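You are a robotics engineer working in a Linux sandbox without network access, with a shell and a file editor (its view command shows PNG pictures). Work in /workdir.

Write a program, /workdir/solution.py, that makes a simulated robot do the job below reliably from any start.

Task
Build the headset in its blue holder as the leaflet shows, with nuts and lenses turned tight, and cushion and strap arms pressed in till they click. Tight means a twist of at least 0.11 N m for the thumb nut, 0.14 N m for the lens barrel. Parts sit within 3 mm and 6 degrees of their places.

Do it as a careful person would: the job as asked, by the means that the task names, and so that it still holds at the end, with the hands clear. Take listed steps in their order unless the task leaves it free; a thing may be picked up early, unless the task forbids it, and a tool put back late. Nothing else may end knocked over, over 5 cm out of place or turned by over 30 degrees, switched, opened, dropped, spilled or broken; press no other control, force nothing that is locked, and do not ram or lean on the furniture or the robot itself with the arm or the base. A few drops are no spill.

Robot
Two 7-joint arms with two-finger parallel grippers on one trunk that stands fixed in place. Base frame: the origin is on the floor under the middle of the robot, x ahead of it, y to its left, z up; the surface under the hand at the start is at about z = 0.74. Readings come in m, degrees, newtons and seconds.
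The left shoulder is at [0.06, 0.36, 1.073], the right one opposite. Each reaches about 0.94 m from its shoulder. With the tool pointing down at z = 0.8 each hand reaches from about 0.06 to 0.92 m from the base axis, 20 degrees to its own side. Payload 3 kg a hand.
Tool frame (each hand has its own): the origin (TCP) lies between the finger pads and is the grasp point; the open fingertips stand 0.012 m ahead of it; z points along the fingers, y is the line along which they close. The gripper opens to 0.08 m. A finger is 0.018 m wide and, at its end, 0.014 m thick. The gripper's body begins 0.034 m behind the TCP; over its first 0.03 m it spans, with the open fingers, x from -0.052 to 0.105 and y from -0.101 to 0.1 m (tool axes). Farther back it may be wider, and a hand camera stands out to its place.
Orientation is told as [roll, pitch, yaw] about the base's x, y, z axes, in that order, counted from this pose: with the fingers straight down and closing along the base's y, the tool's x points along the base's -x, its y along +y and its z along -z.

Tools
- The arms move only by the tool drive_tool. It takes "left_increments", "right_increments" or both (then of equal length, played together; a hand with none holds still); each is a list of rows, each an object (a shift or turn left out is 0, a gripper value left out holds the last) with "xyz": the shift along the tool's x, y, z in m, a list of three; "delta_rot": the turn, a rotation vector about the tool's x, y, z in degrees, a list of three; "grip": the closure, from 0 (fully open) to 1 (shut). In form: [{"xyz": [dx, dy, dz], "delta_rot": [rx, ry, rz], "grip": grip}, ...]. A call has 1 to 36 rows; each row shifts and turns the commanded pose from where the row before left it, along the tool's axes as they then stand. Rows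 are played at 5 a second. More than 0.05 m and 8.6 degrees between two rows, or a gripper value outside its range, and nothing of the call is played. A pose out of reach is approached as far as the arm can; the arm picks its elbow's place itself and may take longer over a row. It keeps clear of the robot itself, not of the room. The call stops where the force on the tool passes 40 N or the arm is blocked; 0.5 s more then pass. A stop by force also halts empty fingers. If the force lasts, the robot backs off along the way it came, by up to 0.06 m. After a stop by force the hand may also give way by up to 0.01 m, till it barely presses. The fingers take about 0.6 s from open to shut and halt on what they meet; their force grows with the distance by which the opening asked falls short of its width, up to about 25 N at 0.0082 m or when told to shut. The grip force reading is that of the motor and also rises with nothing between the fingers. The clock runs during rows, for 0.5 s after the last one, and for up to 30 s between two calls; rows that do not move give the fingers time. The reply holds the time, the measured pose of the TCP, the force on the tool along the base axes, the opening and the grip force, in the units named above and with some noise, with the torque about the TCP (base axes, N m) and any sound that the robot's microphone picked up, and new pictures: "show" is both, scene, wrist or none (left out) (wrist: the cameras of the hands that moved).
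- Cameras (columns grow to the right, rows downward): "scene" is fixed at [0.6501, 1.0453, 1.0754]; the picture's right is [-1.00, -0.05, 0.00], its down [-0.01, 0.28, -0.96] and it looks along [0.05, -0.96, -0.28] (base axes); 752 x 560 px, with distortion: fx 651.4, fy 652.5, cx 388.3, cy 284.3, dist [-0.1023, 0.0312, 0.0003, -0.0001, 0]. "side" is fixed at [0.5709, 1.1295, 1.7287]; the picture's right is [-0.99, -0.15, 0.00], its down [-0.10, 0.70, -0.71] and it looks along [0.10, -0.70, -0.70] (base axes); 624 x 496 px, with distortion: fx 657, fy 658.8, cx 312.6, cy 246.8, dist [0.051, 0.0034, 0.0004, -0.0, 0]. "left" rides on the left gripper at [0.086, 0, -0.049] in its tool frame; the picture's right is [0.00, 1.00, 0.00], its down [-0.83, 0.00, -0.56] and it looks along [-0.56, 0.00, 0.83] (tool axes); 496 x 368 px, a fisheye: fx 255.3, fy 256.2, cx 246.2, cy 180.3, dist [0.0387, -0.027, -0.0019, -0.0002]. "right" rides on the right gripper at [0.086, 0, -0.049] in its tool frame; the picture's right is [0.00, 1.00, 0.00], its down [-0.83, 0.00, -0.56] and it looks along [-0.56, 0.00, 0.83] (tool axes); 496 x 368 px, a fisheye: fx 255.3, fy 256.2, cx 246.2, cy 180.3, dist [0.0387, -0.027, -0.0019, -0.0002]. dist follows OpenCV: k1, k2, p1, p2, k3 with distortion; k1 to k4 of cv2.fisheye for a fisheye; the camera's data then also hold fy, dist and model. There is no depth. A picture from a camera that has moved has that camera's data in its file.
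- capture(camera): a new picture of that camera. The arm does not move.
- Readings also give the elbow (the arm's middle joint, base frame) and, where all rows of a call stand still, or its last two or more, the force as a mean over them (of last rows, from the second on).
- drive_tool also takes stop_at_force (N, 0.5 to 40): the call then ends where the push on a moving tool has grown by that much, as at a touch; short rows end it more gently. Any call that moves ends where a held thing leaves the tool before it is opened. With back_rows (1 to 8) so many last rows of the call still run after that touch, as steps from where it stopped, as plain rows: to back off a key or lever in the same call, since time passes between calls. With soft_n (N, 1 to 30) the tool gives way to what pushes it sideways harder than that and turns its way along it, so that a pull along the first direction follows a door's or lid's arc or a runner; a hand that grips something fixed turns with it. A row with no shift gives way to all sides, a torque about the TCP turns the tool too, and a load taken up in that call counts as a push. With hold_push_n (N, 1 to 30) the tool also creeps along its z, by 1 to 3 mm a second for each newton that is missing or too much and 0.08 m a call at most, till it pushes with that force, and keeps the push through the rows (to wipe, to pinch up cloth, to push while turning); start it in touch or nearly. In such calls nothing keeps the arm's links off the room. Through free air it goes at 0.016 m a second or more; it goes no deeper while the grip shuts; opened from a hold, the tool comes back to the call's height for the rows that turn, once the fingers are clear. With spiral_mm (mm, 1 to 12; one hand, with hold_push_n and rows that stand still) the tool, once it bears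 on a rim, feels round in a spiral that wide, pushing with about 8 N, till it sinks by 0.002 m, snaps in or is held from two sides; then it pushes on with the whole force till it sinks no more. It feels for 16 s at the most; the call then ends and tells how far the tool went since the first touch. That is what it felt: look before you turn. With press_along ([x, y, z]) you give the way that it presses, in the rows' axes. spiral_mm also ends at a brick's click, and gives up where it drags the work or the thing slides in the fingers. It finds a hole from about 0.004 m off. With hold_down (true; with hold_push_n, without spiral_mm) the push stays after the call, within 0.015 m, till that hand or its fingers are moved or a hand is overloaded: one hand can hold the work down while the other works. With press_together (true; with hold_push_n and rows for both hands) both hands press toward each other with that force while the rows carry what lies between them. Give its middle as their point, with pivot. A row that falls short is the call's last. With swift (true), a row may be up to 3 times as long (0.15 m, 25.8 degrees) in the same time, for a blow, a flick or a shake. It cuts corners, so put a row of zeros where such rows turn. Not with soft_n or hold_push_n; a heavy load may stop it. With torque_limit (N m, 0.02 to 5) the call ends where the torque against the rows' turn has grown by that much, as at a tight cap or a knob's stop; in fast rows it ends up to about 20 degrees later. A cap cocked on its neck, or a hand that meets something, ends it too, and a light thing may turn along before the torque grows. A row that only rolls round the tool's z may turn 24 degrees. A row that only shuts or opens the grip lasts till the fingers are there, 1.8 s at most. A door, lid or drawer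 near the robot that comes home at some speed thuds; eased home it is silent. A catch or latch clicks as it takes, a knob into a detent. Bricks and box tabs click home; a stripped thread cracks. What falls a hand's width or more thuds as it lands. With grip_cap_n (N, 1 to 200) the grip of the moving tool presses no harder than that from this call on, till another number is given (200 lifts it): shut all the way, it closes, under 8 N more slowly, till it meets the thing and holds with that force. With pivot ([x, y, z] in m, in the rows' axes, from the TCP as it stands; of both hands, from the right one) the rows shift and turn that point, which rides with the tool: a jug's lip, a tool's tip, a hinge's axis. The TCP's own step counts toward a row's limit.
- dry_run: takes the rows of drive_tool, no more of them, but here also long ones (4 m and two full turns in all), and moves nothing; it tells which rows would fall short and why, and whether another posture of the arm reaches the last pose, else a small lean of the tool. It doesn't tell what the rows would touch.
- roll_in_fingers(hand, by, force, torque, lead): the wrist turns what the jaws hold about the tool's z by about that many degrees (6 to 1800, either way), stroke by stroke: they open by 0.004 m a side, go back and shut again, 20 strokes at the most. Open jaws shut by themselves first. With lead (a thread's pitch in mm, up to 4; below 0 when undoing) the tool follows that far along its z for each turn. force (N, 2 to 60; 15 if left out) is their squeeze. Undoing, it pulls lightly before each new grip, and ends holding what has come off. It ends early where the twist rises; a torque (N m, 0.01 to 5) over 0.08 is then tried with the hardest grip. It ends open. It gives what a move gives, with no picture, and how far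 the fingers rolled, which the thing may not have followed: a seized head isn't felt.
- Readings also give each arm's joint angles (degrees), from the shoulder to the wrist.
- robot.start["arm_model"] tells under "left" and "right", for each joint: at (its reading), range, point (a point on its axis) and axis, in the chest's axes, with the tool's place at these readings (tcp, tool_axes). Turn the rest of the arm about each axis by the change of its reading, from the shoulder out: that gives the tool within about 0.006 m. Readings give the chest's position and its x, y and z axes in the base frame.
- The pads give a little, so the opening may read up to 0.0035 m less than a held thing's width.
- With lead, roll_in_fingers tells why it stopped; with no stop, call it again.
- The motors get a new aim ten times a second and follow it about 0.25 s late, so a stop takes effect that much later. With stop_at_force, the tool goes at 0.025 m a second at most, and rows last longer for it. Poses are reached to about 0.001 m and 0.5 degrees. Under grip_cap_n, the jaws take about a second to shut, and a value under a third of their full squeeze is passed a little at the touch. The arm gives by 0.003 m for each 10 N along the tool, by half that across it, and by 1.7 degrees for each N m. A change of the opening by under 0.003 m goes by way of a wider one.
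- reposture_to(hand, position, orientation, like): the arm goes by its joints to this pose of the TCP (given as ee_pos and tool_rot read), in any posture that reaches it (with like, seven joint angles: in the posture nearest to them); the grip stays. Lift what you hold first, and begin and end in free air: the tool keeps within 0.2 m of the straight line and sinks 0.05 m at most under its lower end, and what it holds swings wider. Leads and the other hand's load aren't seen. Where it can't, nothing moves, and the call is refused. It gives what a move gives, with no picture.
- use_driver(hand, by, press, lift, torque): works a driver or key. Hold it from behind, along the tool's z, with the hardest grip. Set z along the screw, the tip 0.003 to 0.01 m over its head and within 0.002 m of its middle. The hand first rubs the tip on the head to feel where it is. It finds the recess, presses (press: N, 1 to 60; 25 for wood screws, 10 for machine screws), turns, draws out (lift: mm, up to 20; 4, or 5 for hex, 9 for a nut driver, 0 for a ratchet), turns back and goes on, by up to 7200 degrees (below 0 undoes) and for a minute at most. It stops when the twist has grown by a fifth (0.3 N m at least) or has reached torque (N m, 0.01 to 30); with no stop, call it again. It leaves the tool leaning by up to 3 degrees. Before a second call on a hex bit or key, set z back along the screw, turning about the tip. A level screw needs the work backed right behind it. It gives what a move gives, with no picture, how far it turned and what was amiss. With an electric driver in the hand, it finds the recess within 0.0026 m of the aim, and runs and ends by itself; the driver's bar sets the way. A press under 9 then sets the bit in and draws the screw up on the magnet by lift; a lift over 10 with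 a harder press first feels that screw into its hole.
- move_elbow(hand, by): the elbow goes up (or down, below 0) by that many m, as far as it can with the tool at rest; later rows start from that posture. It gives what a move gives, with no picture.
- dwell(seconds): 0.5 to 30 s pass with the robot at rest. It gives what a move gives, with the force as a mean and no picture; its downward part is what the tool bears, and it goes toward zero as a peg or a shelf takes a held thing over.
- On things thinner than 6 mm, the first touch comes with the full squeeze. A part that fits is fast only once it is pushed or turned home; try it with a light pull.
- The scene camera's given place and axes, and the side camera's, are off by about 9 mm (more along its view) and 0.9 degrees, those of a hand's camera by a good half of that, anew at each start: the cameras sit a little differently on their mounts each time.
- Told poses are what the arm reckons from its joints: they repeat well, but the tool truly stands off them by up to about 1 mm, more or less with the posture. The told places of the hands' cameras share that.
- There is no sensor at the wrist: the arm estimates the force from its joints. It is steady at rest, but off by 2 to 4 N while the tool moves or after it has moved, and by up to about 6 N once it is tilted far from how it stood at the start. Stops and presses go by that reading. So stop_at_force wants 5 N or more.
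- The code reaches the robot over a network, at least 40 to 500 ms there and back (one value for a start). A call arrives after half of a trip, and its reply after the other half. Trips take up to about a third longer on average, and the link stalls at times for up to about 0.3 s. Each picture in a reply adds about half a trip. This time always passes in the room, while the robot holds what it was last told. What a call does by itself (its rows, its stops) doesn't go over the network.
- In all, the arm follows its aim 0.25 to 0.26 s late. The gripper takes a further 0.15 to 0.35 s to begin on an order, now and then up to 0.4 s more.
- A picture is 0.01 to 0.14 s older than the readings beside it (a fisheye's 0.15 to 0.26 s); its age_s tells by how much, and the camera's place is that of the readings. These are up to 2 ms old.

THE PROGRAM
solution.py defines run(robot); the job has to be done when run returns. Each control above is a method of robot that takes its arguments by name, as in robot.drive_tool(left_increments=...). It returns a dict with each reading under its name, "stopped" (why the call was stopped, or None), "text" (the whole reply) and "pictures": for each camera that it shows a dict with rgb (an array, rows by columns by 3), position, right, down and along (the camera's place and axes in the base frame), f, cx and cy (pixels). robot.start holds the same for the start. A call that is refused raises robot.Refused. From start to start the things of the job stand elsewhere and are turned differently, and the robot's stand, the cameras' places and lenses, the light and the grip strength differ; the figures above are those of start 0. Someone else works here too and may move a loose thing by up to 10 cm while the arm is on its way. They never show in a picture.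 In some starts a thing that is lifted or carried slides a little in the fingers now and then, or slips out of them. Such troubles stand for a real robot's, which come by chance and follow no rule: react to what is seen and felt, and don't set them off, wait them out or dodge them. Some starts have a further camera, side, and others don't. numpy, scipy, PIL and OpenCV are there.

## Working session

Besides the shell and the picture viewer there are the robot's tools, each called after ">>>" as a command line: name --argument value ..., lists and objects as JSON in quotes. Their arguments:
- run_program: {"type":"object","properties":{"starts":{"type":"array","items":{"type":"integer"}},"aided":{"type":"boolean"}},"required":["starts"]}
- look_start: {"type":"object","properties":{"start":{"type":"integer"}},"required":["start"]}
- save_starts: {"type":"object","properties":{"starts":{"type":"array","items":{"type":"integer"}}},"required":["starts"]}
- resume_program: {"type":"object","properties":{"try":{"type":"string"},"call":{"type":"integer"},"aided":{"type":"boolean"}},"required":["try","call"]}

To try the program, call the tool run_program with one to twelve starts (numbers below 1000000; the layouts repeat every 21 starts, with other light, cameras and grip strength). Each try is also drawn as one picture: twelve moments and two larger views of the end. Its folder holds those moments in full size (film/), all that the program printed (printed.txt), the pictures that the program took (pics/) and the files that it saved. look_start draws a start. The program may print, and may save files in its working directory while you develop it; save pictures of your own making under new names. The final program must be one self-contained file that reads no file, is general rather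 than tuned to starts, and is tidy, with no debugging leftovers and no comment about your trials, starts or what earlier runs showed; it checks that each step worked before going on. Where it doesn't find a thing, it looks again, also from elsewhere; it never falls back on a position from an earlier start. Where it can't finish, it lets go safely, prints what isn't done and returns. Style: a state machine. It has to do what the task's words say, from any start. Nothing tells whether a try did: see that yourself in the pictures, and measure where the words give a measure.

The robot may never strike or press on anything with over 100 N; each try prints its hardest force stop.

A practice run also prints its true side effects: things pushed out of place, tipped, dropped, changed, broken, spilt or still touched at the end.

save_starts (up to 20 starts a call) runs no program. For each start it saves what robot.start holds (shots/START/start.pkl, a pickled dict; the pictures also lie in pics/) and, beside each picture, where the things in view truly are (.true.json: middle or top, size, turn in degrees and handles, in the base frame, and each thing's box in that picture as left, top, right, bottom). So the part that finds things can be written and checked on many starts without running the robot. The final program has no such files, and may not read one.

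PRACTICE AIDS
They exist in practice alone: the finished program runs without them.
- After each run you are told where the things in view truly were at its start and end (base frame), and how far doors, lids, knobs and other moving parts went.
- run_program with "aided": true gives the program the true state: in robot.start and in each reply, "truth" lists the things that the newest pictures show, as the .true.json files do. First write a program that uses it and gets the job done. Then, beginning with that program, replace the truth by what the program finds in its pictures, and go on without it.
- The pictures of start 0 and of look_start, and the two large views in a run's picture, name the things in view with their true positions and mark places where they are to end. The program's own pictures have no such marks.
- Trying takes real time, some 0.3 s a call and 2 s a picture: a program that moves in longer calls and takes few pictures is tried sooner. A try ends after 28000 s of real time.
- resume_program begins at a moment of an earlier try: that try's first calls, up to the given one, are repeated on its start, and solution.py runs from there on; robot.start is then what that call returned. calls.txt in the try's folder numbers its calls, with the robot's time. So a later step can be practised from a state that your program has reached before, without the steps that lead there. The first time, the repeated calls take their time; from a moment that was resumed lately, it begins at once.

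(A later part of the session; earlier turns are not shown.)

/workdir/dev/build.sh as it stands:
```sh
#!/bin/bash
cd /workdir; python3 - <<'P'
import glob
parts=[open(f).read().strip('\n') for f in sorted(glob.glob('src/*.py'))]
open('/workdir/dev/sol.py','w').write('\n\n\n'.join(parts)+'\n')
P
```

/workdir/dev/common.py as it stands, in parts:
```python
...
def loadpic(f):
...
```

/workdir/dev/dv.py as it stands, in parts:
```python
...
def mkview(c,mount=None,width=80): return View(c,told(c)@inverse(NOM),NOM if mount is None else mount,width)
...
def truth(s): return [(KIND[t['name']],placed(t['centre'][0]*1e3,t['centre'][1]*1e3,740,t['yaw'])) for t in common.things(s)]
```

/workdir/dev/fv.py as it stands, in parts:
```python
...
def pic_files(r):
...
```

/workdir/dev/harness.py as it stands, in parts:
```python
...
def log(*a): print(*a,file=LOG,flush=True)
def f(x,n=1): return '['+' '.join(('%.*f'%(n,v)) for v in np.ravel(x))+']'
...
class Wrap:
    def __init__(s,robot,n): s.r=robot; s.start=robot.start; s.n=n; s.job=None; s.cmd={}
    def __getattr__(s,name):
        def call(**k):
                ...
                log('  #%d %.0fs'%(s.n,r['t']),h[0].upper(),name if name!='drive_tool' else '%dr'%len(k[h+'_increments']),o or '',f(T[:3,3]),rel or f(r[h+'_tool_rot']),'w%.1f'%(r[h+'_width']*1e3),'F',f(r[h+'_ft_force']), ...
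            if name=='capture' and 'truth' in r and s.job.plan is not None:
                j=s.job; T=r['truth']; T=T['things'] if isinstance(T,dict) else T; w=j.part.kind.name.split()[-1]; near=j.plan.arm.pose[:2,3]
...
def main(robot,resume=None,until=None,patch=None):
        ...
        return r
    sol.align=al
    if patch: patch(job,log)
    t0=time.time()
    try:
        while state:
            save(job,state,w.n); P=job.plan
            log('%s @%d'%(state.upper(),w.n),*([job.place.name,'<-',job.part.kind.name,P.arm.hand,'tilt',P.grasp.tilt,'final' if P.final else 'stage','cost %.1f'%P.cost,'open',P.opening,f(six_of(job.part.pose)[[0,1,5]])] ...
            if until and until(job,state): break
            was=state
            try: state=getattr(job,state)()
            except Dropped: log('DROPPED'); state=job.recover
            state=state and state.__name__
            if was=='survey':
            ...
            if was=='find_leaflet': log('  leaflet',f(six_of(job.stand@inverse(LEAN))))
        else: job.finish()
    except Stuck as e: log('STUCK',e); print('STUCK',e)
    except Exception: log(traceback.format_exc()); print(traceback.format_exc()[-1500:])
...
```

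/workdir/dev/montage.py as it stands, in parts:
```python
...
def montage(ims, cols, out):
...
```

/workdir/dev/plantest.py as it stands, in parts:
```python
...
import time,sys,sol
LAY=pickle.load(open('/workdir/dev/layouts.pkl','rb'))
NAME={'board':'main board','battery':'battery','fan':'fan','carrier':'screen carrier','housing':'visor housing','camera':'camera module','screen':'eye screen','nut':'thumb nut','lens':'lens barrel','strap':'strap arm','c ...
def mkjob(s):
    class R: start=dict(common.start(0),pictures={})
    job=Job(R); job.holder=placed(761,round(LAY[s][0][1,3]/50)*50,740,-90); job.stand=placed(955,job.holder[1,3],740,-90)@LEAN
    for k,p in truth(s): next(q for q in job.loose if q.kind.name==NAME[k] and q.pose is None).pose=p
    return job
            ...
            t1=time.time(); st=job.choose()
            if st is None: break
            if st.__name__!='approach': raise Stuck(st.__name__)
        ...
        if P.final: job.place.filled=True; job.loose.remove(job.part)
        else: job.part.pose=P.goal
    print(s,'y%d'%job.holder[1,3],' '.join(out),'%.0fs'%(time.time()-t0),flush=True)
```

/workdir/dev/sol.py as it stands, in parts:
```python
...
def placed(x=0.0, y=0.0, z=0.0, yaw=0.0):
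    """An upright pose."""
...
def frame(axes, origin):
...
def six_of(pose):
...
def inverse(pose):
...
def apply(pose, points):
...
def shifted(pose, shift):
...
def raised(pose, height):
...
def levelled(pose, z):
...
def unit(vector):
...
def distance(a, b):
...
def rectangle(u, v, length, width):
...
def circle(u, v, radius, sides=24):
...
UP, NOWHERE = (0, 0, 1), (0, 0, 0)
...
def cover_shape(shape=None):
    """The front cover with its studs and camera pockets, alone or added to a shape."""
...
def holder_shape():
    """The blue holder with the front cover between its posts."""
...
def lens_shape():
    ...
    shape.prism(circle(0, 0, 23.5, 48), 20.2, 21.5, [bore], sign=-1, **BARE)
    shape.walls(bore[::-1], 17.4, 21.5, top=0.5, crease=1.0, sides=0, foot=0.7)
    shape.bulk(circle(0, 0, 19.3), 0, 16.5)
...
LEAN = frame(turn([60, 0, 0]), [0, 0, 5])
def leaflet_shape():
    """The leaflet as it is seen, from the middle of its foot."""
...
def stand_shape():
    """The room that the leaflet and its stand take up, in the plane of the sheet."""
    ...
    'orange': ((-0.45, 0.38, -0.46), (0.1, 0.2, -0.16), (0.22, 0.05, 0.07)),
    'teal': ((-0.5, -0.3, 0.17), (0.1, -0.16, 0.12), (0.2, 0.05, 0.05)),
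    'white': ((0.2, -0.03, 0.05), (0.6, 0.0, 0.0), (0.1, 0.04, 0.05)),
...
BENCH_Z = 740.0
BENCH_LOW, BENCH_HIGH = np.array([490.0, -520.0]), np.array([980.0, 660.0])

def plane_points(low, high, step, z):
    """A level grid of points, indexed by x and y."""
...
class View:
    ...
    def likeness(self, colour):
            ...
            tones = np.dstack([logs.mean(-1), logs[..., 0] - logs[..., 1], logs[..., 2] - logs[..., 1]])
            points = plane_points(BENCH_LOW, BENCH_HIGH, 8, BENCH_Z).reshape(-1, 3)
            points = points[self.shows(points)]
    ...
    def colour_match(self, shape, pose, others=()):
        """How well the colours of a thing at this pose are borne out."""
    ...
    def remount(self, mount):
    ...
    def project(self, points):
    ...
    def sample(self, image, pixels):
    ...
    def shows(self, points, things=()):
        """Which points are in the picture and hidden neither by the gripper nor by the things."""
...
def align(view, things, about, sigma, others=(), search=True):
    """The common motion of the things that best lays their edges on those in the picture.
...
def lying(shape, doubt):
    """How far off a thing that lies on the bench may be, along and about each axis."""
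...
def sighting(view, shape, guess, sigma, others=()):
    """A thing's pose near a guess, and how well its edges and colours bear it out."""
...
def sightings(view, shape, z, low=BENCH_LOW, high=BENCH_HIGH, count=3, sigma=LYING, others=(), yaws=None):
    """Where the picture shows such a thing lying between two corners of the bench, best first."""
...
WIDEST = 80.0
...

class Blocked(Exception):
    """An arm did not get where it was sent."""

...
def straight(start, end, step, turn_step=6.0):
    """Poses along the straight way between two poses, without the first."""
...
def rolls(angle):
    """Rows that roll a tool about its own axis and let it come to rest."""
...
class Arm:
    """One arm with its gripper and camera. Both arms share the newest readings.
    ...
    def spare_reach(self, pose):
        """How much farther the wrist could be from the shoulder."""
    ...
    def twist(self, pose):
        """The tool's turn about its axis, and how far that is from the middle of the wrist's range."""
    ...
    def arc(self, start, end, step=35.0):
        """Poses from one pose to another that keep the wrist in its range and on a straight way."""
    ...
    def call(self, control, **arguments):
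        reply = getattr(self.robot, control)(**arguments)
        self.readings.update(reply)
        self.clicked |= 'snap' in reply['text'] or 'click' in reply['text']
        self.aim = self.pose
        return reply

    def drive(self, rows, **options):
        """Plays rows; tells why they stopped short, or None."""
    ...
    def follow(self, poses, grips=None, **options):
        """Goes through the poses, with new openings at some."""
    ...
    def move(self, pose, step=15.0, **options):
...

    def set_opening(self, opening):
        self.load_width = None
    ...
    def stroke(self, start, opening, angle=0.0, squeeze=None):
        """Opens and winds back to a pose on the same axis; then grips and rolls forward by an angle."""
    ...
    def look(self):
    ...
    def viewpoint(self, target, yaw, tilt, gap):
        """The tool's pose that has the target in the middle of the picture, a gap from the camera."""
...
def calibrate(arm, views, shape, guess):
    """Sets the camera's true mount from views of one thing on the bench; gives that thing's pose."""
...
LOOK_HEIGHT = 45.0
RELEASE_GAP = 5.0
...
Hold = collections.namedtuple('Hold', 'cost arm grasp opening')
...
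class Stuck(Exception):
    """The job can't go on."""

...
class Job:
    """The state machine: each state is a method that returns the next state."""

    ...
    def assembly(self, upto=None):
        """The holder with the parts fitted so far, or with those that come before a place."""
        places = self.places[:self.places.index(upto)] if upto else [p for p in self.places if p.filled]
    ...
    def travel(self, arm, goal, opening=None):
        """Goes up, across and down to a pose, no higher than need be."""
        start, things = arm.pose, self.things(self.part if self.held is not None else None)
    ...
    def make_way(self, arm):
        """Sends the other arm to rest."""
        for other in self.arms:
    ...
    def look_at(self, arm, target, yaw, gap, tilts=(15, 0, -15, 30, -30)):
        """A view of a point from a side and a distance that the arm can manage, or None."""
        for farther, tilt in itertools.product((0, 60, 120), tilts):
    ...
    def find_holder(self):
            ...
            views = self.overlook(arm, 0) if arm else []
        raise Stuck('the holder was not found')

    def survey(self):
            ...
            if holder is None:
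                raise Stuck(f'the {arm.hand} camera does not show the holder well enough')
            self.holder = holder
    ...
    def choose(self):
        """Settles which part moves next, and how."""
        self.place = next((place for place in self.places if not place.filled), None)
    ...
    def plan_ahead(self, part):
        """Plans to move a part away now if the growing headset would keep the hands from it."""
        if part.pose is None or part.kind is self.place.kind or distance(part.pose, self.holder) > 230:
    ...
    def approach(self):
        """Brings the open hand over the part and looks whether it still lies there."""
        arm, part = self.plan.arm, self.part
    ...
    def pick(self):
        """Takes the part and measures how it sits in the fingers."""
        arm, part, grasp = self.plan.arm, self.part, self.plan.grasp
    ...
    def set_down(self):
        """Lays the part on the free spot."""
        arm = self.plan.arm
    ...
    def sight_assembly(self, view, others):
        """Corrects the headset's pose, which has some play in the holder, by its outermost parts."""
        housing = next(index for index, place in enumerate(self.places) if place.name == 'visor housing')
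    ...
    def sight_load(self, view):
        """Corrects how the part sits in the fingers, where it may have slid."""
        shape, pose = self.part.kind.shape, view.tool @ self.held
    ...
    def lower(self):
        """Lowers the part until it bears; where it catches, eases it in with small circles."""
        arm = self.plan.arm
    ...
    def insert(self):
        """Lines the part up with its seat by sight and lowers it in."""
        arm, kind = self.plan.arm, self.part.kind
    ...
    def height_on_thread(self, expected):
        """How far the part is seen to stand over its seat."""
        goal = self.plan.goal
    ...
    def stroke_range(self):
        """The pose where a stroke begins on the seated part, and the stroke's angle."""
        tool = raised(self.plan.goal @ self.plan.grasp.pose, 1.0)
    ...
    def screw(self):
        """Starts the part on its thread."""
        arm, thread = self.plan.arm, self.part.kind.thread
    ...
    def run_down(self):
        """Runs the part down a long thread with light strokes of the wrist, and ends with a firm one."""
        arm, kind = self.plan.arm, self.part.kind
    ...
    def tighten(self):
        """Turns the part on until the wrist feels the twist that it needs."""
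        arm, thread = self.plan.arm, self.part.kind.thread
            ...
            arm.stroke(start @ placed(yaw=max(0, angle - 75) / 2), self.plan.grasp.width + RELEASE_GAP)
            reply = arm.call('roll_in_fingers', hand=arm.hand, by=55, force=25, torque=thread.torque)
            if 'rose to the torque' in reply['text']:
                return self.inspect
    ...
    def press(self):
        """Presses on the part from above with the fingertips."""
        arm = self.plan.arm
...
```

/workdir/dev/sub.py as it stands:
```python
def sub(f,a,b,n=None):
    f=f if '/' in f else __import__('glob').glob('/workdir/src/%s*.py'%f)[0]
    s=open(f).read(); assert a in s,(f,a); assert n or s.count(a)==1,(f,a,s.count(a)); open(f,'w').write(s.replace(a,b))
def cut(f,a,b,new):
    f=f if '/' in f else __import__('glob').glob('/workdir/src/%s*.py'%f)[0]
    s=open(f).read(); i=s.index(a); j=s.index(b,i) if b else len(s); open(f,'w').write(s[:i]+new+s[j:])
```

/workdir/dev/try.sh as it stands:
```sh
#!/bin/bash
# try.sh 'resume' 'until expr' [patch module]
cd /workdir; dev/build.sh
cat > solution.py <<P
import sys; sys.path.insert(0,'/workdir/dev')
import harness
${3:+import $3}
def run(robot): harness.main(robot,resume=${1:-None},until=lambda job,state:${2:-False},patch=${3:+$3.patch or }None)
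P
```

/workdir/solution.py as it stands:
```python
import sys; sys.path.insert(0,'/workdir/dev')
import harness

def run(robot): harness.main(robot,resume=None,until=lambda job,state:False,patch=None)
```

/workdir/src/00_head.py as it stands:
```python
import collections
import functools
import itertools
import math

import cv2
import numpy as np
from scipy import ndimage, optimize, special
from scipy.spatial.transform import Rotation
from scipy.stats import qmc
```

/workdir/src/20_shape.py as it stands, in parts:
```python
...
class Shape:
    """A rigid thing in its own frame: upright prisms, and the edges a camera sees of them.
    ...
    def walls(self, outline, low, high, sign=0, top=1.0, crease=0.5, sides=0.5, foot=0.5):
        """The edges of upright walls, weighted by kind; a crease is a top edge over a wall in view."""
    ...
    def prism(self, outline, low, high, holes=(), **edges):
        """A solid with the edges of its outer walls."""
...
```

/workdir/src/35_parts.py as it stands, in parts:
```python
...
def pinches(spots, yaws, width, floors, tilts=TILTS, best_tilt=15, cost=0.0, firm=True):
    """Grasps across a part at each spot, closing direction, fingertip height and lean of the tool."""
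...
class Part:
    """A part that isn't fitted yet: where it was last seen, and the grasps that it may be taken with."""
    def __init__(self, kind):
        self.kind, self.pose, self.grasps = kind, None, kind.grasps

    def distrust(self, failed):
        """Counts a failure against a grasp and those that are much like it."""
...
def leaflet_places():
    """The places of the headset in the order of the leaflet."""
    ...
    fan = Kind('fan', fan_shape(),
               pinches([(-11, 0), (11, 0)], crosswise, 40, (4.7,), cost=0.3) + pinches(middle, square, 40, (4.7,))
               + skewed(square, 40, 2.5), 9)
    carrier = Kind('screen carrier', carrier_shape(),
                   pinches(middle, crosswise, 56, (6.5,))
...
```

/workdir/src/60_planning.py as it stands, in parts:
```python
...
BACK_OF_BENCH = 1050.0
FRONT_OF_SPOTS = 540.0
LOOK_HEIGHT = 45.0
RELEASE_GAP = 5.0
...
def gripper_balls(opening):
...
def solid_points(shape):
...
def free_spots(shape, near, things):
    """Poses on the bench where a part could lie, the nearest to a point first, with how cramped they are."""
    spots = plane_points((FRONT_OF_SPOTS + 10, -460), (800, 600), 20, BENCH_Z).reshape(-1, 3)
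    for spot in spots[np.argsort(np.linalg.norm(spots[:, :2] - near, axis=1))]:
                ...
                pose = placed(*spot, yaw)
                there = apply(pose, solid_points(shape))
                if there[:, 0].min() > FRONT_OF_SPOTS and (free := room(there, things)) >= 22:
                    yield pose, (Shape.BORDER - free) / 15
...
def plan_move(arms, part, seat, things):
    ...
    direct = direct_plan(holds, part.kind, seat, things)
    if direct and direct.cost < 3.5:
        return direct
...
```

View /workdir/v/a.png

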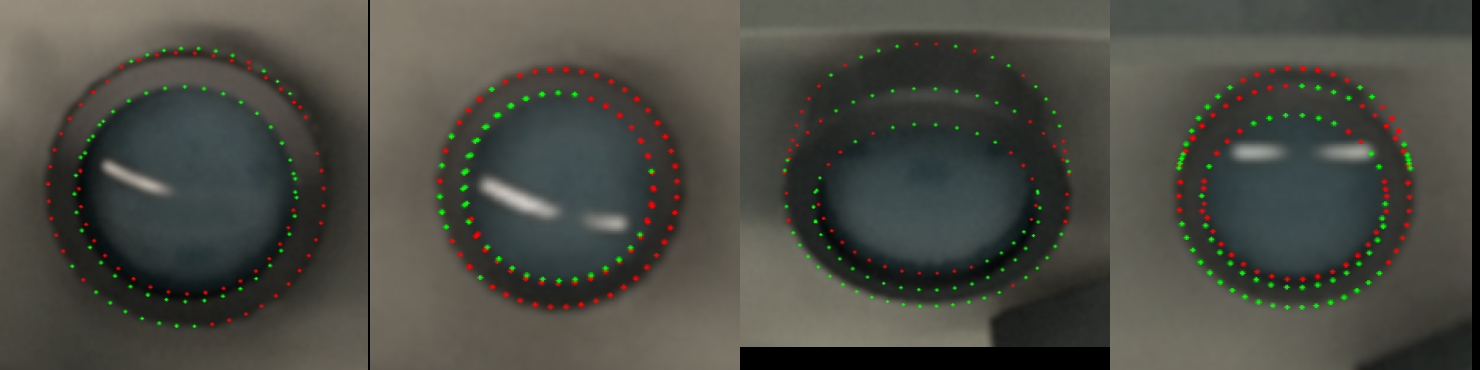

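```bash
cd /workdir; python3 - <<'P'
import sys; sys.path.insert(0,'dev')
from sub import *
sub('40',"'teal': ((-0.5, -0.3, 0.17)","'teal': ((-0.85, -0.26, 0.16)")
sub('30',"shape.walls(bore[::-1], 17.4, 21.5, top=0.5, crease=1.0, sides=0, foot=0.7)","shape.walls(bore[::-1], 17.4, 21.5, top=0.5, crease=0.8, sides=0, foot=0.3)")
sub('50','''class Blocked(Exception):
    """An arm did not get where it was sent."""''','''class Blocked(Exception):
    """An arm did not get where it was sent, or its order was refused."""''')
sub('50',"        reply = getattr(self.robot, control)(**arguments)\n","""        try:
            reply = getattr(self.robot, control)(**arguments)
        except self.robot.Refused as refusal:
            raise Blocked() from refusal
""")
sub('50',"""    def set_opening(self, opening):""",'''    def rise(self, height):
        """Goes straight up, and toward the shoulder where the arm is too short for that."""
        pose = raised(self.pose, height)
        inward = unit((self.shoulder - pose[:3, 3]) * [1, 1, 0])
        return self.move(shifted(pose, inward * max(0, 3 - self.spare_reach(pose))))

    def set_opening(self, opening):''')
P
cat > src/70_job.py <<'E'
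# ---------------------------------------------------------------- the job

FOUND, LIKELY = 0.3, 0.17
MOVED = 130.0
TOUCH = 8.0
STAYED, SLID = (0.3, 0.3, 0.3, 0.3, 0.4, 0.3), (0.7, 0.3, 3.5, 0.5, 2.5, 0.5)
SEATED, ASKEW = (0.7, 0.7, 0.5, 0.3, 0.3, 0.7), (1.5, 1.5, 2.5, 2.0, 2.0, 2.0)
FACING_ROBOT = (-120, -60)
OUTLOOKS = {'left': [(640, 460), (840, 400), (600, 170)], 'right': [(630, -370), (850, -300), (590, -110)]}


class Stuck(Exception):
    """The job can't go on."""


class Job:
    """The state machine: each state is a method that returns the next state."""

    def __init__(self, robot):
        readings = dict(robot.start)
        self.arms = [Arm(robot, hand, readings) for hand in ('left', 'right')]
        self.places = leaflet_places()
        self.loose = [Part(place.kind) for place in self.places]
        self.holder_shape, self.cover_shape = holder_shape(), cover_shape()
        self.leaflet_shape, self.stand_shape = leaflet_shape(), stand_shape()
        self.holder = self.stand = None
        self.views = [arm.view(readings['pictures'][arm.hand]) for arm in self.arms if arm.hand in readings['pictures']]
        self.place = self.part = self.plan = self.held = None
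        self.tries = collections.Counter()

    def step(self, state):
        """Runs a state and gives the next one."""
        try:
            return state()
        except Dropped:
            return self.recover
        except Blocked:
            return self.back_off if self.plan else self.give_up
        except Stuck as why:
            print(f'Giving up: {why}.')
            return self.give_up

    def count(self, what, most):
        """Counts a try at the present place, and gives up after too many."""
        self.tries[what] += 1
        if self.tries[what] > most:
            raise Stuck(f'too many tries to {what} the {self.place.name}')
        return self.tries[what]

    # What is where.

    def assembly(self, upto=None):
        """The holder with the parts fitted so far, or with those that come before a place."""
        places = self.places[:self.places.index(upto)] if upto else [p for p in self.places if p.filled]
        return [(self.holder_shape, self.holder)] + [(p.kind.shape, self.holder @ p.seat) for p in places]

    def things(self, without=None, upto=None):
        things = [(part.kind.shape, part.pose) for part in self.loose if part is not without and part.pose is not None]
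        if self.stand is not None:
            things.append((self.stand_shape, self.stand))
        return things + (self.assembly(upto) if self.holder is not None else [])

    def note_parts(self, views, kinds, low=BENCH_LOW, high=BENCH_HIGH, least=FOUND):
        """Takes the best sightings between two corners of the bench as the places of loose parts."""
        seen = []
        for kind in kinds:
            wanted, sure = sum(part.kind is kind for part in self.loose), []
            for view in views:
                for merit, pose in sightings(view, kind.shape, BENCH_Z, low, high, wanted + 2) if len(sure) < wanted else ():
                    seen.append((merit, kind, levelled(pose, BENCH_Z)))
                    if merit > 0.5 and all(distance(pose, other) > 14 for other in sure):
                        sure.append(pose)
        unmatched = list(self.loose)
        for merit, kind, pose in sorted(seen, key=lambda sight: -sight[0]):
            gaps = {part: 15 if part.pose is None else distance(part.pose, pose) for part in unmatched if part.kind is kind}
            part = min(gaps, key=gaps.get, default=None)
            if part and gaps[part] < MOVED and merit > (least if gaps[part] <= 15 else 0.45):
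                if room(apply(pose, [(0, 0, 3)]), self.things(part)) > 3:
                    part.pose = pose
                    unmatched.remove(part)

    def sight_assembly(self, view, others):
        """Corrects the headset's pose, which has some play in the holder, by its outermost parts."""
        housing = next(index for index, place in enumerate(self.places) if place.name == 'visor housing')
        things = [(self.cover_shape, self.holder)] + self.assembly()[1:]
        fit = align(view, things[housing + 1:] or things, self.holder, (1.2, 1.2, 0.5, 0.08, 0.08, 0.5), others)
        holder = levelled(fit.change @ self.holder, BENCH_Z)
        if fit.support > (0.3 if distance(holder, self.holder) < 1.5 else 0.42):
            self.plan = self.plan._replace(goal=holder @ inverse(self.holder) @ self.plan.goal)
            self.holder = holder

    def sight_load(self, view):
        """Corrects how the part sits in the fingers, where it may have slid."""
        shape, pose = self.part.kind.shape, view.tool @ self.held
        across = unit(np.cross(view.tool[:3, 1], UP))
        about = frame(np.stack([across, view.tool[:3, 1], np.cross(across, view.tool[:3, 1])], 1), view.tool[:3, 3])
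        stayed, slid = (align(view, [(shape, pose)], about, sigma, self.assembly()) for sigma in (STAYED, SLID))
        fit = slid if slid.support > stayed.support + 0.06 else stayed
        self.held = inverse(view.tool) @ fit.change @ pose

    def sight_both(self):
        view = self.plan.arm.look()
        self.sight_load(view)
        self.sight_assembly(view, [(self.part.kind.shape, view.tool @ self.held)])

    # Getting about.

    def travel(self, arm, goal, opening=None):
        """Goes up, across and down to a pose, no higher than need be."""
        start, things = arm.pose, self.things(self.part if self.held is not None else None)
        points, radii = gripper_balls(round(max(arm.width, opening or 0)))
        if self.held is not None:
            load = apply(self.held, solid_points(self.part.kind.shape))
            points, radii = np.r_[points, load], np.r_[radii, np.zeros(len(load))]
        floor = BENCH_Z + (14 if self.held is not None or distance(start, goal) < 60 else 65)

        def clear(pose):
            there = apply(pose, points)
            return there[:, 2].min() > floor and room(there, things, radii, 10) > 9

        for level in min(start[2, 3], goal[2, 3]) + np.arange(0, 260, 10):
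            up, over = (raised(pose, max(0, level - pose[2, 3])) for pose in (start, goal))
            if clear(up) and clear(over) and all(map(clear, arm.arc(up, over, 14))):
                break
        rise = straight(start, up, 18) + [up] if distance(start, up) > 0 else []
        sink = [over] + straight(over, goal, 18) if distance(over, goal) > 0 else []
        grips = {len(rise): opening} if opening is not None and abs(opening - arm.width) > 3 else None
        if arm.follow(rise + arm.arc(up, over) + sink + [goal], grips) and distance(arm.pose, goal) > 8:
            raise Blocked()

    def make_way(self, arm):
        """Sends the other arm to rest."""
        for other in self.arms:
            if other is not arm and distance(other.pose, other.rest) > 20:
                self.travel(other, other.rest)

    def look_at(self, arm, target, yaw, gap, tilts=(15, 0, -15, 30, -30)):
        """A view of a point from a side and a distance that the arm can manage, or None."""
        for farther, tilt in itertools.product((0, 60, 120), tilts):
            pose = arm.viewpoint(np.array(target, float), yaw, tilt, gap + farther)
            if strain(arm, pose, 0) < 1 and gripper_room(pose, WIDEST, self.things(), 21) > 20:
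                with contextlib.suppress(Blocked):
                    self.make_way(arm)
                    self.travel(arm, pose, WIDEST)
                    return arm.look()
                arm.rise(30)
        return None

    def overlook(self, arm, yaw):
        views = (self.look_at(arm, (*spot, BENCH_Z), yaw, 300) for spot in OUTLOOKS[arm.hand])
        return [view for view in views if view]

    # The states that find things.

    def find_holder(self):
        views = self.views
        for arm in self.arms + [None]:
            seen = [sight for view in views for sight in
                    sightings(view, self.holder_shape, BENCH_Z, count=1, sigma=(4, 4, 4, 0.5, 0.5, 3))]
            merit, pose = max(seen, key=lambda sight: sight.merit, default=(0, None))
            if merit > FOUND:
                self.holder = levelled(pose, BENCH_Z)
                return self.survey
            views = self.overlook(arm, 0) if arm else []
        raise Stuck('the holder was not found')

    def survey(self):
        """Learns how each camera sits from views of the holder, and finds the parts."""
        wide, close = [], []
        for arm in self.arms[::-1]:
            outlooks, views = self.overlook(arm, 0), []
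            for gap in 220, 170:
                views += filter(None, (self.look_at(arm, self.holder[:3, 3], arm.side * yaw, gap)
                                       for yaw in (0, 50, -60, -120, -185)))
                if (holder := calibrate(arm, views, self.holder_shape, self.holder)) is not None:
                    break
            else:
                raise Stuck(f'the {arm.hand} camera does not show the holder well enough')
            self.holder = holder
            for view in outlooks:
                view.remount(arm.mount)
            wide, close = wide + outlooks, close + views
        self.views = []
        self.note_parts(wide + close, dict.fromkeys(part.kind for part in self.loose))
        return self.find_leaflet

    def find_leaflet(self):
        """Finds the leaflet, which the hands have to keep clear of."""
        behind = self.holder @ placed(0, 190)
        low, high = behind[:2, 3] - [100, 250], behind[:2, 3] + [120, 250]
        for arm, yaw in itertools.product(self.arms, (0, 180)):
            view = self.look_at(arm, behind[:3, 3] + [0, 0, 50], yaw, 380, (-10, -25) if yaw == 0 else (50, 40))
            seen = sightings(view, self.leaflet_shape, BENCH_Z, low, high, 2, yaws=FACING_ROBOT) if view else []
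            if seen and seen[0].merit > FOUND:
                self.stand = seen[0].pose @ LEAN
                return self.choose
        self.stand = behind @ LEAN
        return self.choose

    def search(self):
        """Looks over the whole bench for a part that the next place needs."""
        kind = self.place.kind
        least = FOUND if self.count('find', 4) == 1 else LIKELY
        for yaw, arm in itertools.product((0, 180), self.arms):
            self.note_parts(self.overlook(arm, yaw), [kind], least=least)
            if any(part.kind is kind and part.pose is not None for part in self.loose):
                break
        return self.choose

    def relocate(self):
        """Looks from farther off at the surroundings of where the part was last seen."""
        arm, part = self.plan.arm, self.part
        spot, part.pose = part.pose[:2, 3], None
        for turned, least in (0, FOUND), (60, FOUND), (-60, LIKELY):
            view = self.look_at(arm, (*spot, BENCH_Z), arm.twist(arm.pose)[0] + turned, 240) or arm.look()
            self.note_parts([view], dict.fromkeys(other.kind for other in self.loose), spot - MOVED, spot + MOVED, least)
            if part.pose is not None:
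                break
        return self.choose

    # The states that move a part.

    def choose(self):
        """Settles which part moves next, and how."""
        place = next((place for place in self.places if not place.filled), None)
        if place is None:
            return self.finish
        if place is not self.place:
            self.place, self.tries = place, collections.Counter()
        self.count('fetch', 24)
        if any(self.plan_ahead(part) for part in self.loose):
            return self.approach
        parts = [part for part in self.loose if part.kind is place.kind and part.pose is not None]
        if not parts:
            return self.search
        plans = [(plan_move(self.arms, part, self.holder @ place.seat, self.things(part)), part) for part in parts]
        plans = [(plan, part) for plan, part in plans if plan]
        if plans:
            self.plan, self.part = min(plans, key=lambda option: option[0].cost + 2 * (not option[0].final))
            return self.approach
        raise Stuck(f'no hand can take the {place.kind.name}')

    def plan_ahead(self, part):
        """Plans to move a part away now if the growing headset would keep the hands from it."""
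        if part.pose is None or part.kind is self.place.kind or distance(part.pose, self.holder) > 230:
            return False
        place = [place for place in self.places if place.kind is part.kind][-1]
        if within_grasp(self.arms, part, self.assembly(place)):
            return False
        things = self.things(part)
        holds = pick_holds(self.arms, part, things)
        plan = staged_plan(self.arms, holds, part, self.holder @ place.seat, things, self.things(part, place))
        if plan:
            self.plan, self.part = plan, part
        return plan is not None

    def approach(self):
        """Brings the open hand over the part and looks whether it still lies there."""
        arm, part = self.plan.arm, self.part
        self.make_way(arm)
        self.travel(arm, raised(part.pose @ self.plan.grasp.pose, LOOK_HEIGHT), self.plan.opening)
        view, shape, was, others = arm.look(), part.kind.shape, part.pose, self.things(part)
        fit = align(view, [(shape, was)], was, lying(shape, 1.5), others)
        if fit.support < 0.6:
            wide = align(view, [(shape, was)], was, lying(shape, 6.0), others)
            fit = wide if wide.support > fit.support + 0.08 else fit
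        pose = fit.change @ was
        if fit.support < 0.55 and fit.support * view.colour_match(shape, pose, others) < LIKELY:
            part.distrust(self.plan.grasp)
            return self.relocate
        part.pose = levelled(pose, BENCH_Z) if was[2, 3] < BENCH_Z + 1 else pose
        return self.pick if distance(was, pose) < 4 else self.choose

    def pick(self):
        """Takes the part and measures how it sits in the fingers."""
        arm, part, grasp = self.plan.arm, self.part, self.plan.grasp
        tool = part.pose @ grasp.pose
        arm.move(raised(tool, 22))
        arm.move(tool, 4, stop_at_force=TOUCH)
        if arm.pose[2, 3] < tool[2, 3] + 2:
            arm.set_opening(0)
            if -(4 if grasp.firm else 20) < arm.width - grasp.width < 2 and arm.width > 1:
                doubt = (0.8, 0.8, 0.15, 0.1, 0.1, 2) if grasp.firm else (8, 8, 0.15, 0.1, 0.1, 15)
                merit, pose = sighting(arm.look(), part.kind.shape, part.pose, doubt, self.things(part))
                self.held, arm.load_width = inverse(arm.pose) @ (pose if merit > 0.12 else part.pose), arm.width
                return self.carry if self.plan.final else self.set_down
            arm.set_opening(self.plan.opening)
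        part.distrust(grasp)
        arm.rise(LOOK_HEIGHT)
        return self.relocate

    def let_go(self):
        arm = self.plan.arm
        self.part.pose, self.held = arm.pose @ self.held, None
        arm.set_opening(max(arm.width, self.plan.grasp.width) + RELEASE_GAP)

    def set_down(self):
        """Lays the part on the free spot."""
        arm = self.plan.arm
        tool = self.plan.goal @ inverse(self.held)
        self.travel(arm, raised(tool, 18))
        arm.move(raised(tool, -1), 3, stop_at_force=TOUCH)
        self.let_go()
        self.part.pose = levelled(self.part.pose, BENCH_Z)
        arm.rise(LOOK_HEIGHT)
        return self.choose

    def put_back(self):
        """Takes the part in the fingers to a free spot."""
        arm, part = self.plan.arm, self.part
        hold = Hold(0.0, arm, self.plan.grasp, self.plan.opening)
        plan = plan_to_spot([hold], part.kind, arm.pose[:2, 3] - [150, 0], self.things(part))
        if plan is None:
            raise Stuck(f'there is no room to lay the {part.kind.name} down')
        self.plan = plan
        return self.set_down

    def carry(self):
        self.travel(self.plan.arm, raised(self.plan.goal @ inverse(self.held), self.part.kind.hover + 8))
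        return self.insert

    # The states that fit a part.

    def short_of_seat(self):
        """How far the part in the fingers stands over where it should bear."""
        return (self.plan.arm.pose @ self.held)[2, 3] - self.plan.goal[2, 3] - self.part.kind.proud

    def lower(self, sway):
        """Lowers the part until it bears; where it catches, eases it in with small circles."""
        arm, proud, before = self.plan.arm, self.part.kind.proud, math.inf
        tool = self.plan.goal @ inverse(self.held)
        arm.move(raised(tool, -2), 2, stop_at_force=TOUCH)
        while 1.3 < (short := self.short_of_seat()) < before - 1:
            pressed, before = raised(tool, proud + short - 2.5), short
            ring = [shifted(pressed, [radius * math.cos(angle), radius * math.sin(angle), 0])
                    for radius, angle in zip(np.linspace(0.4, sway, 18), np.arange(18) * np.pi / 3)]
            arm.follow(ring + [pressed], stop_at_force=3 * TOUCH)
            arm.move(raised(tool, proud + self.short_of_seat() + 0.5))
            arm.move(raised(tool, -2), 2, stop_at_force=TOUCH)

    def insert(self):
        """Lines the part up with its seat by sight and lowers it in."""
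        arm, kind = self.plan.arm, self.part.kind
        tries = self.count('insert', 12)
        self.sight_both()
        arm.move(raised(self.plan.goal @ inverse(self.held), kind.hover))
        arm.clicked = False
        self.lower(1.5 + 0.6 * ((tries - 1) % 3))
        self.sight_both()
        if 1.3 < self.short_of_seat() < 6:
            self.lower(1.5)
        if self.short_of_seat() > 1.8:
            arm.move(raised(self.plan.goal @ inverse(self.held), kind.hover + 6), 6)
            if tries % 3:
                return self.insert
            self.part.distrust(self.plan.grasp)
            return self.put_back
        if kind.proud:
            return self.screw if kind.thread else self.click
        self.let_go()
        return self.inspect

    def height_on_thread(self, expected):
        """How far the part is seen to stand over its seat."""
        goal = self.plan.goal
        fit = align(self.plan.arm.look(), [(self.part.kind.shape, raised(goal, expected))], goal,
                    (0.5, 0.5, 1.5, 0.05, 0.05, 0.01), self.assembly())
        return expected + apply(fit.change, goal[:3, 3])[2] - goal[2, 3]

    def stroke_range(self):
        """The pose where a stroke begins on the seated part, and the stroke's angle."""
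        tool = raised(self.plan.goal @ self.plan.grasp.pose, 1.0)
        back, forth = free_roll(self.plan.arm, tool, self.plan.grasp.width, self.assembly())
        return tool @ placed(yaw=back), forth - back

    def screw(self):
        """Starts the part on its thread."""
        arm, thread = self.plan.arm, self.part.kind.thread
        start, angle = self.stroke_range()
        ahead = angle - arm.twist(start)[0] + arm.twist(arm.pose)[0]
        arm.move(raised(arm.pose, -0.5))
        self.part.pose, self.held, arm.load_width = self.plan.goal, None, None
        arm.drive(rolls(min(ahead, 0.7 * thread.angle)))
        return self.run_down if thread.angle > 2 * angle else self.tighten

    def run_down(self):
        """Runs the part down a long thread with light strokes of the wrist, and ends with a firm one."""
        arm, kind = self.plan.arm, self.part.kind
        loose, light = self.plan.grasp.width + RELEASE_GAP, self.plan.grasp.width - 2
        start, angle = self.stroke_range()
        advance, height = kind.proud * angle / kind.thread.angle, kind.proud
        for _ in range(4):
            count, was = max(2, round(height / advance)), height
            for _ in range(count):
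                height = max(0, height - advance)
                arm.stroke(raised(start, max(0, height - 1)), loose, angle, light)
            height = self.height_on_thread(height)
            if height < 0.4 or height > was - count * advance / 3:
                break
        arm.stroke(start, loose, angle, 0)
        return self.tighten

    def tighten(self):
        """Turns the part on until the wrist feels the twist that it needs."""
        arm, thread, loose = self.plan.arm, self.part.kind.thread, self.plan.grasp.width + RELEASE_GAP
        start, angle = self.stroke_range()
        if self.count('tighten', 16) % 4 == 0 and thread.angle > 2 * angle:
            arm.stroke(start, loose, angle, 0)
        arm.stroke(start @ placed(yaw=max(0, angle - 75) / 2), loose)
        reply = arm.call('roll_in_fingers', hand=arm.hand, by=55, force=25, torque=thread.torque)
        return self.inspect if 'rose to the torque' in reply['text'] else self.tighten

    def click(self):
        """Presses the part in with the grip until it clicks."""
        arm = self.plan.arm
        if not arm.clicked:
            resting = arm.aim
            arm.move(raised(resting, -8), 2)
            arm.move(resting, 4)
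        self.let_go()
        return self.inspect if arm.clicked else self.press

    def press(self):
        """Presses on the part from above with the fingertips."""
        tries = self.count('press in', 3)
        self.plan.arm.rise(40)
        self.part.pose = self.plan.goal
        ways = [(strain(arm, self.holder @ way.pose, 25) + way.cost + (arm is not self.plan.arm), arm, way)
                for arm in self.arms for way in self.place.presses]
        _, arm, way = min(ways, key=lambda option: option[0])
        tool = self.holder @ way.pose
        self.plan = self.plan._replace(arm=arm)
        self.make_way(arm)
        self.travel(arm, raised(tool, 20), way.width)
        arm.set_opening(way.width)
        arm.clicked = False
        arm.move(raised(tool, -14), 2, stop_at_force=15 + 6 * tries)
        return self.inspect if arm.clicked else self.press

    def inspect(self):
        """Looks whether the part sits in its place; one that sits askew counts as loose again."""
        arm, part = self.plan.arm, self.part
        arm.rise(40)
        view, shape = arm.look(), part.kind.shape
        self.sight_assembly(view, [(shape, self.plan.goal)])
        goal = self.plan.goal
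        seated, askew = (align(view, [(shape, goal)], goal, sigma, self.assembly()) for sigma in (SEATED, ASKEW))
        points = apply(goal, solid_points(shape))
        off = (apply(askew.change, points) - points)[:, 2].max()
        if not part.kind.proud and off > 2.5 and askew.support > max(0.48, seated.support + 0.1):
            self.count('seat', 4)
            part.pose = askew.change @ goal
            return self.choose
        self.place.filled = True
        self.loose.remove(part)
        return self.choose

    # The states after a mishap, and the last ones.

    def recover(self):
        """Goes on after the part has slipped out of the fingers."""
        arm = self.plan.arm
        self.part.pose, self.held = arm.pose @ self.held, None
        arm.rise(30)
        return self.relocate

    def back_off(self):
        """Goes on after an arm was stopped on its way."""
        self.count('reach', 6)
        for arm in self.arms:
            if distance(arm.pose, arm.rest) > 20:
                arm.rise(40)
        if self.part in self.loose:
            self.part.distrust(self.plan.grasp)
        return self.choose if self.held is None else self.put_back

    def give_up(self):
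        """Lays down what a hand holds, and opens the fingers."""
        with contextlib.suppress(Blocked, Dropped, Stuck):
            if self.held is not None:
                self.put_back()
                self.set_down()
            elif self.plan:
                self.plan.arm.set_opening(self.plan.opening)
        return self.finish

    def finish(self):
        """Takes the hands clear and tells what isn't done."""
        for arm in self.arms:
            with contextlib.suppress(Blocked, Dropped):
                self.travel(arm, arm.rest)
        missing = [place.name for place in self.places if not place.filled]
        print('Not fitted: ' + ', '.join(missing) + '.' if missing else 'The headset is built.')


def run(robot):
    job = Job(robot)
    state = job.find_holder
    while state:
        state = job.step(state)
E
sed -i 's/^import collections/import collections\nimport contextlib/' src/00_head.py
python3 - <<'P'
import sys; sys.path.insert(0,'/workdir/dev')
from sub import *
H='/workdir/dev/harness.py'
sub(H,"            try: state=getattr(job,state)()\n            except Dropped: log('DROPPED'); state=job.recover\n","            state=job.step(getattr(job,state))\n")
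sub(H,"        else: job.finish()\n","")
sub(H,"s.job=None; s.cmd={}","s.job=None; s.Refused=robot.Refused")
sub(H,"    sol.align=al\n","""    sol.align=al
    raw2=sol.sightings
    def si(view,shape,*a,**k):
        r=raw2(view,shape,*a,**k)
        if state in('relocate','search') and [x for x in r if x.merit>.15] and shape is job.part.kind.shape or state in('find_holder','find_leaflet'): log('     seen p%s'%view.picture.get('n'),N.get(id(shape)),[(round(x.merit,2),f(six_of(x.pose)[[0,1,5]],0)) for x in r if x.merit>.1])
        return r
    sol.sightings=si; sol.print=lambda *a:(print(*a),log(*a))
""")
sub(H,"            if name=='capture' and 'truth'","            if r.get('stopped') and 'changed by as much' not in r['stopped']: log('      STOPPED',r['stopped'])\n            if name=='capture' and 'truth'")
sub('/workdir/dev/plantest.py',"            if st is None: break","            if st.__name__=='finish': break")
P
dev/build.sh; cd dev; export OMP_NUM_THREADS=1; (python3 plantest.py 0 1 2 3 4 5 6 7 8 9 10 > /tmp/a.txt 2>&1 &  python3 plantest.py 11 12 13 14 15 16 17 18 19 20 > /tmp/b.txt 2>&1; wait); cat /tmp/a.txt /tmp/b.txt
```

```text
0 y100 nut:L30/2>(610,-80) arm:R0/4>(650,-360) bar:R0/0>(630,0) bar:R0/0>(590,-100) 9s
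1 y0 arm:R0/4>(630,-240) car:L-20/4>(790,220) scr:L10/2>(610,200) hou:R-10/4>(690,220) bar:L0/3 9s
2 y50 arm:R0/3>(630,60) car:L30/3>(750,240) scr:L40/3 hou:R-10/4>(790,-320) arm:L0/1>(610,180) 15s
3 y-50 arm:R0/1>(590,-360) car:L40/4>(650,120) scr:L30/5>(710,120) nut:R0/0>(630,-120) 9s
4 y-50 scr:L30/3>(590,-260) arm:R0/1>(590,-380) car:L-10/4>(690,140) scr:L20/2>(690,120) 10s
5 y0 arm:L20/2>(670,200) fan:L-10/5 scr:L40/6>(630,0) nut:R0/0>(550,-200) nut:R20/4>(630,-60) arm:L0/1>(590,0) 12s
6 y50 arm:R0/1>(670,-420) nut:R0/0>(570,-120) 8s
7 y50 bar:R40/5>(590,300) arm:R0/1>(610,0) bat:L20/2>(730,220) hou:R0/5>(750,-440) nut:R0/0>(650,60) nut:R40/1>(790,-180) bar:R0/5>(570,-60) 11s
8 y100 arm:R0/2>(630,-20) car:L50/4>(770,340) hou:R10/2>(770,-380) nut:R0/0>(590,-120) 12s
9 y50 arm:R0/1>(770,-360) scr:L30/3 hou:R-20/2>(590,240) bar:R0/2>(570,-120) 9s
10 y-50 arm:R0/1>(610,-200) boa:L10/3 fan:L10/2>(630,60) car:L-20/2>(710,140) scr:L10/1>(650,160) hou:R-20/4>(630,140) nut:R0/0>(630,20) 13s
11 y0 nut:R30/2>(630,-80) fan:L10/3>(570,260) car:L20/1>(730,220) hou:R0/4>(730,-380) bar:R0/1>(570,140) arm:L0/1>(570,140) arm:L20/4>(590,0) 21s
12 y-50 arm:R0/2>(610,-220) mod:L40/4 fan:L10/2>(650,140) car:L30/2>(690,140) scr:L10/1>(590,140) hou:R10/4>(790,-460) 13s
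13 y50 car:L20/3>(750,320) hou:R-20/4>(790,-360) arm:L0/1>(590,100) arm:R0/1>(610,-60) 12s
14 y-50 arm:L0/3>(670,120) mod:L-20/6 fan:L10/2>(570,260) fan:L10/2>(570,260) fan:L10/2>(570,260) fan:L10/2>(570,260) fan:L10/2>(570,260) fan:L10/2>(570,260) fan:L10/2>(570,260) fan:L10/2>(570,260) fan:L10/2>(570,260) fan:L10/2>(570,260) fan:L10/2>(570,260) fan:L10/2>(570,260) fan:L10/2>(570,260) fan:L10/2>(570,260) fan:L10/2>(570,260) fan:L10/2>(570,260) fan:L10/2>(570,260) fan:L10/2>(570,260) fan:L10/2>(570,260) fan:L10/2>(570,260) fan:L10/2>(570,260) fan:L10/2>(570,260) fan:L10/2>(570,260) fan:L10/2>(570,260) !!fan NONE [570. 260. 120.]!! scr:L10/1>(590,160) nut:R0/0>(550,-120) 35s
15 y50 arm:L0/4>(610,300) fan:L30/5 car:L-20/4>(750,240) nut:R0/0>(550,-200) 9s
16 y150 arm:R0/2>(610,-300) car:L40/2>(770,340) hou:R40/4 arm:L0/1>(590,100) 9s
17 y50 arm:R0/1>(610,-300) car:L20/4>(770,280) bar:R0/2>(610,-80) 9s
18 y100 scr:L30/2>(590,-100) arm:L0/3>(610,340) car:L20/3>(790,320) nut:R0/0>(610,-100) 8s
19 y-50 arm:R0/2>(570,-360) car:L-20/4>(650,120) scr:L10/1>(630,60) 11s
20 y0 bat:L30/6>(770,220) fan:L-10/5 car:L-20/4>(770,240) 7s
```

```bash
cd /workdir/dev; cat > t28.py <<'E'
from fv import *
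P=np.array([p[:2,3] for s in range(21) for k,p in truth(s)]); print(P.min(0),P.max(0))
ims=[]
for r in('26_1','26_7','26_16'):
    pf=pic_files(r); out=np.zeros((230,500,3)); W=np.zeros((230,500))+1e-9
    for n in sorted(pf)[:17]:
        v=mkview(common.loadpic(pf[n])); pts=plane_points((350,-1000),(1270,1000),4,740)[::-1,::-1]
        ok=v.shows(pts.reshape(-1,3)).reshape(pts.shape[:2]); w=ok/np.linalg.norm(pts-v.eye,axis=-1)**8*1e20
        out+=v.sample(v.rgb,v.project(pts))[...,::-1]*w[...,None]; W+=w
    im=cv2.resize((255*(out/W[...,None]/255)**.7).astype(np.uint8),None,fx=1.4,fy=1.4)
    for y in range(-900,1000,100): cv2.putText(im,str(y//100),(int((1000-y)/4*1.4)-3,318),0,.35,(0,255,255),1); cv2.circle(im,(int((1000-y)/4*1.4),int((1270-500)/4*1.4)),1,(0,255,255))
    ims.append(im)
montage(ims,2,'/workdir/v/a.png')
E
python3 t28.py
```

```text
[ 522. -562.] [941. 590.]
```

View /workdir/v/a.png

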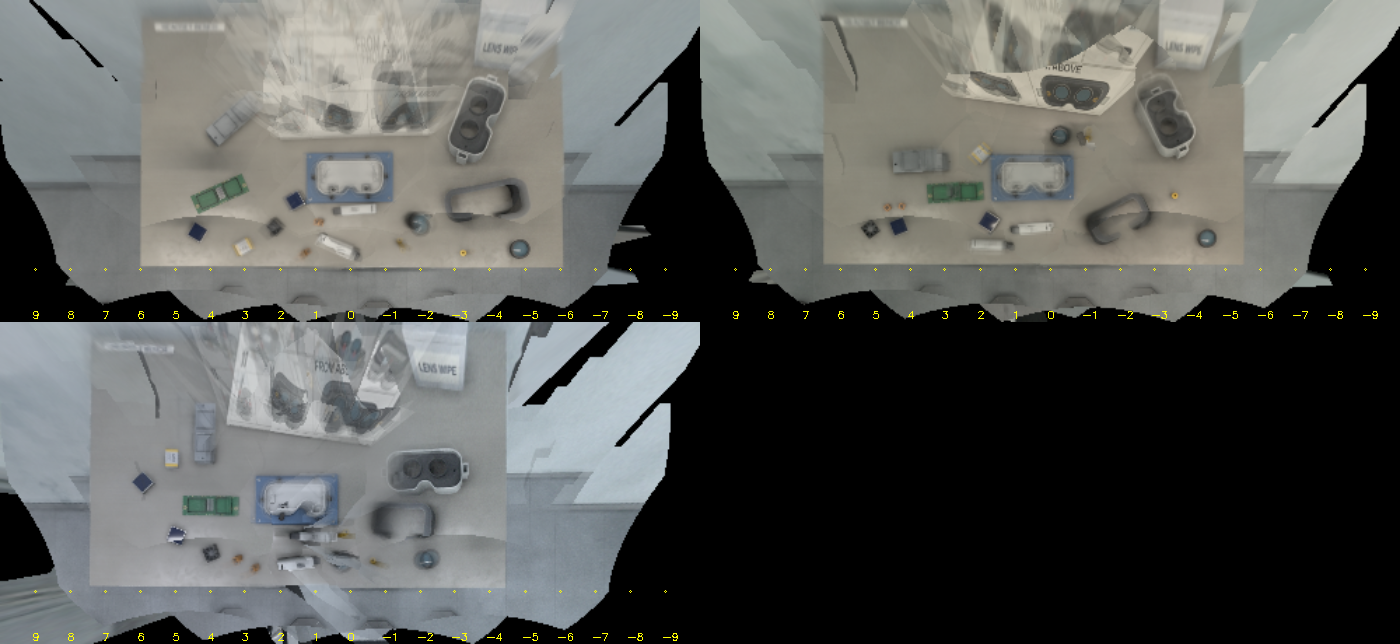

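```bash
cd /workdir; python3 - <<'P'
import sys; sys.path.insert(0,'dev')
from sub import *
open('src/30_models.py','a').write('''

def brink_shape():
    """What lies beyond the edges of the bench, in the holder's frame."""
    shape = Shape(1000.0, cell=4.0)
    shape.prism(rectangle(0, 50, 1700, 900), -40, -1, [rectangle(0, 80, 1184, 640)])
    return shape.finish()
''')
sub('40',"BENCH_LOW, BENCH_HIGH = np.array([490.0, -520.0]), np.array([980.0, 660.0])","BENCH_LOW, BENCH_HIGH = np.array([490.0, -650.0]), np.array([1000.0, 750.0])")
sub('40',"plane_points(BENCH_LOW, BENCH_HIGH, 8, BENCH_Z)","plane_points(BENCH_LOW + [20, 170], BENCH_HIGH - [20, 170], 8, BENCH_Z)")
sub('60',"FRONT_OF_SPOTS = 540.0\n","")
sub('60',"plane_points((FRONT_OF_SPOTS + 10, -460), (800, 600), 20, BENCH_Z)","plane_points(BENCH_LOW + 60, BENCH_HIGH - [200, 60], 20, BENCH_Z)")
sub('60',"""                there = apply(pose, solid_points(shape))
                if there[:, 0].min() > FRONT_OF_SPOTS and (free := room(there, things)) >= 22:""","""                if (free := room(apply(pose, solid_points(shape)), things)) >= 22:""")
sub('60',"direct.cost < 3.5:","direct.cost < 3.5 + 4 * part.moves:")
sub('35',"self.kind, self.pose, self.grasps = kind, None, kind.grasps","self.kind, self.pose, self.grasps, self.moves = kind, None, kind.grasps, 0")
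sub('35',"pinches([(-11, 0), (11, 0)], crosswise, 40, (4.7,), cost=0.3) + pinches(middle, square, 40, (4.7,))\n               + skewed","pinches([(-11, 0), (11, 0)], crosswise, 40, (4.7,), cost=0.3)\n               + pinches([(0, -11), (0, 11)], lengthwise, 40, (4.7,), cost=0.3)\n               + pinches(middle, square, 40, (4.7,)) + skewed")
sub('70',"OUTLOOKS = {'left': [(640, 460), (840, 400), (600, 170)], 'right': [(630, -370), (850, -300), (590, -110)]}","OUTLOOKS = (630, 420), (845, 350), (600, 140)")
sub('70',"        views = (self.look_at(arm, (*spot, BENCH_Z), yaw, 300) for spot in OUTLOOKS[arm.hand])\n        return [view for view in views if view]",'''        """Views of an arm's half of the bench."""
        middle = 0 if self.holder is None else self.holder[1, 3]
        return list(filter(None, (self.look_at(arm, (x, middle + arm.side * y, BENCH_Z), yaw, 300) for x, y in OUTLOOKS)))''')
sub('70',"        return things + (self.assembly(upto) if self.holder is not None else [])","        return things + ([(self.brink_shape, self.holder)] + self.assembly(upto) if self.holder is not None else [])")
sub('70',"self.leaflet_shape, self.stand_shape = leaflet_shape(), stand_shape()","self.leaflet_shape, self.stand_shape, self.brink_shape = leaflet_shape(), stand_shape(), brink_shape()")
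sub('70',"room(apply(pose, [(0, 0, 3)]), self.things(part)) > 3","room(apply(pose, [(0, 0, 1)]), self.things(part)) > 3")
sub('70',"        self.part.pose = levelled(self.part.pose, BENCH_Z)\n","        self.part.pose = levelled(self.part.pose, BENCH_Z)\n        self.part.moves += 1\n")
sub('/workdir/dev/plantest.py',"        else: job.part.pose=P.goal","        else: job.part.pose=P.goal; job.part.moves+=1")
sub('/workdir/dev/plantest.py',"placed(955,","placed(LEAF,")
sub('/workdir/dev/plantest.py',"def mkjob","import os; LEAF=float(os.environ.get('LEAF',955))\ndef mkjob")
P
dev/build.sh; cd dev; export OMP_NUM_THREADS=1; (python3 plantest.py 0 1 2 3 4 5 6 7 8 9 10 > /tmp/a.txt 2>&1 &  python3 plantest.py 11 12 13 14 15 16 17 18 19 20 > /tmp/b.txt 2>&1; wait); cat /tmp/a.txt /tmp/b.txt | grep '!!\|Err\|^14'; LEAF=873 python3 plantest.py 1
```

```text
14 y-50 arm:L0/3>(670,110) mod:L-20/6 fan:R20/4 scr:L10/1>(610,170) nut:R0/0>(570,-110) 13s
1 y0 arm:L0/4>(610,-50) car:L-20/4>(750,250) scr:L10/2>(610,210) hou:R-10/4>(690,210) bar:L0/3 11s
```

```bash
cd /workdir; dev/try.sh None False
```

```text
(no output)
```

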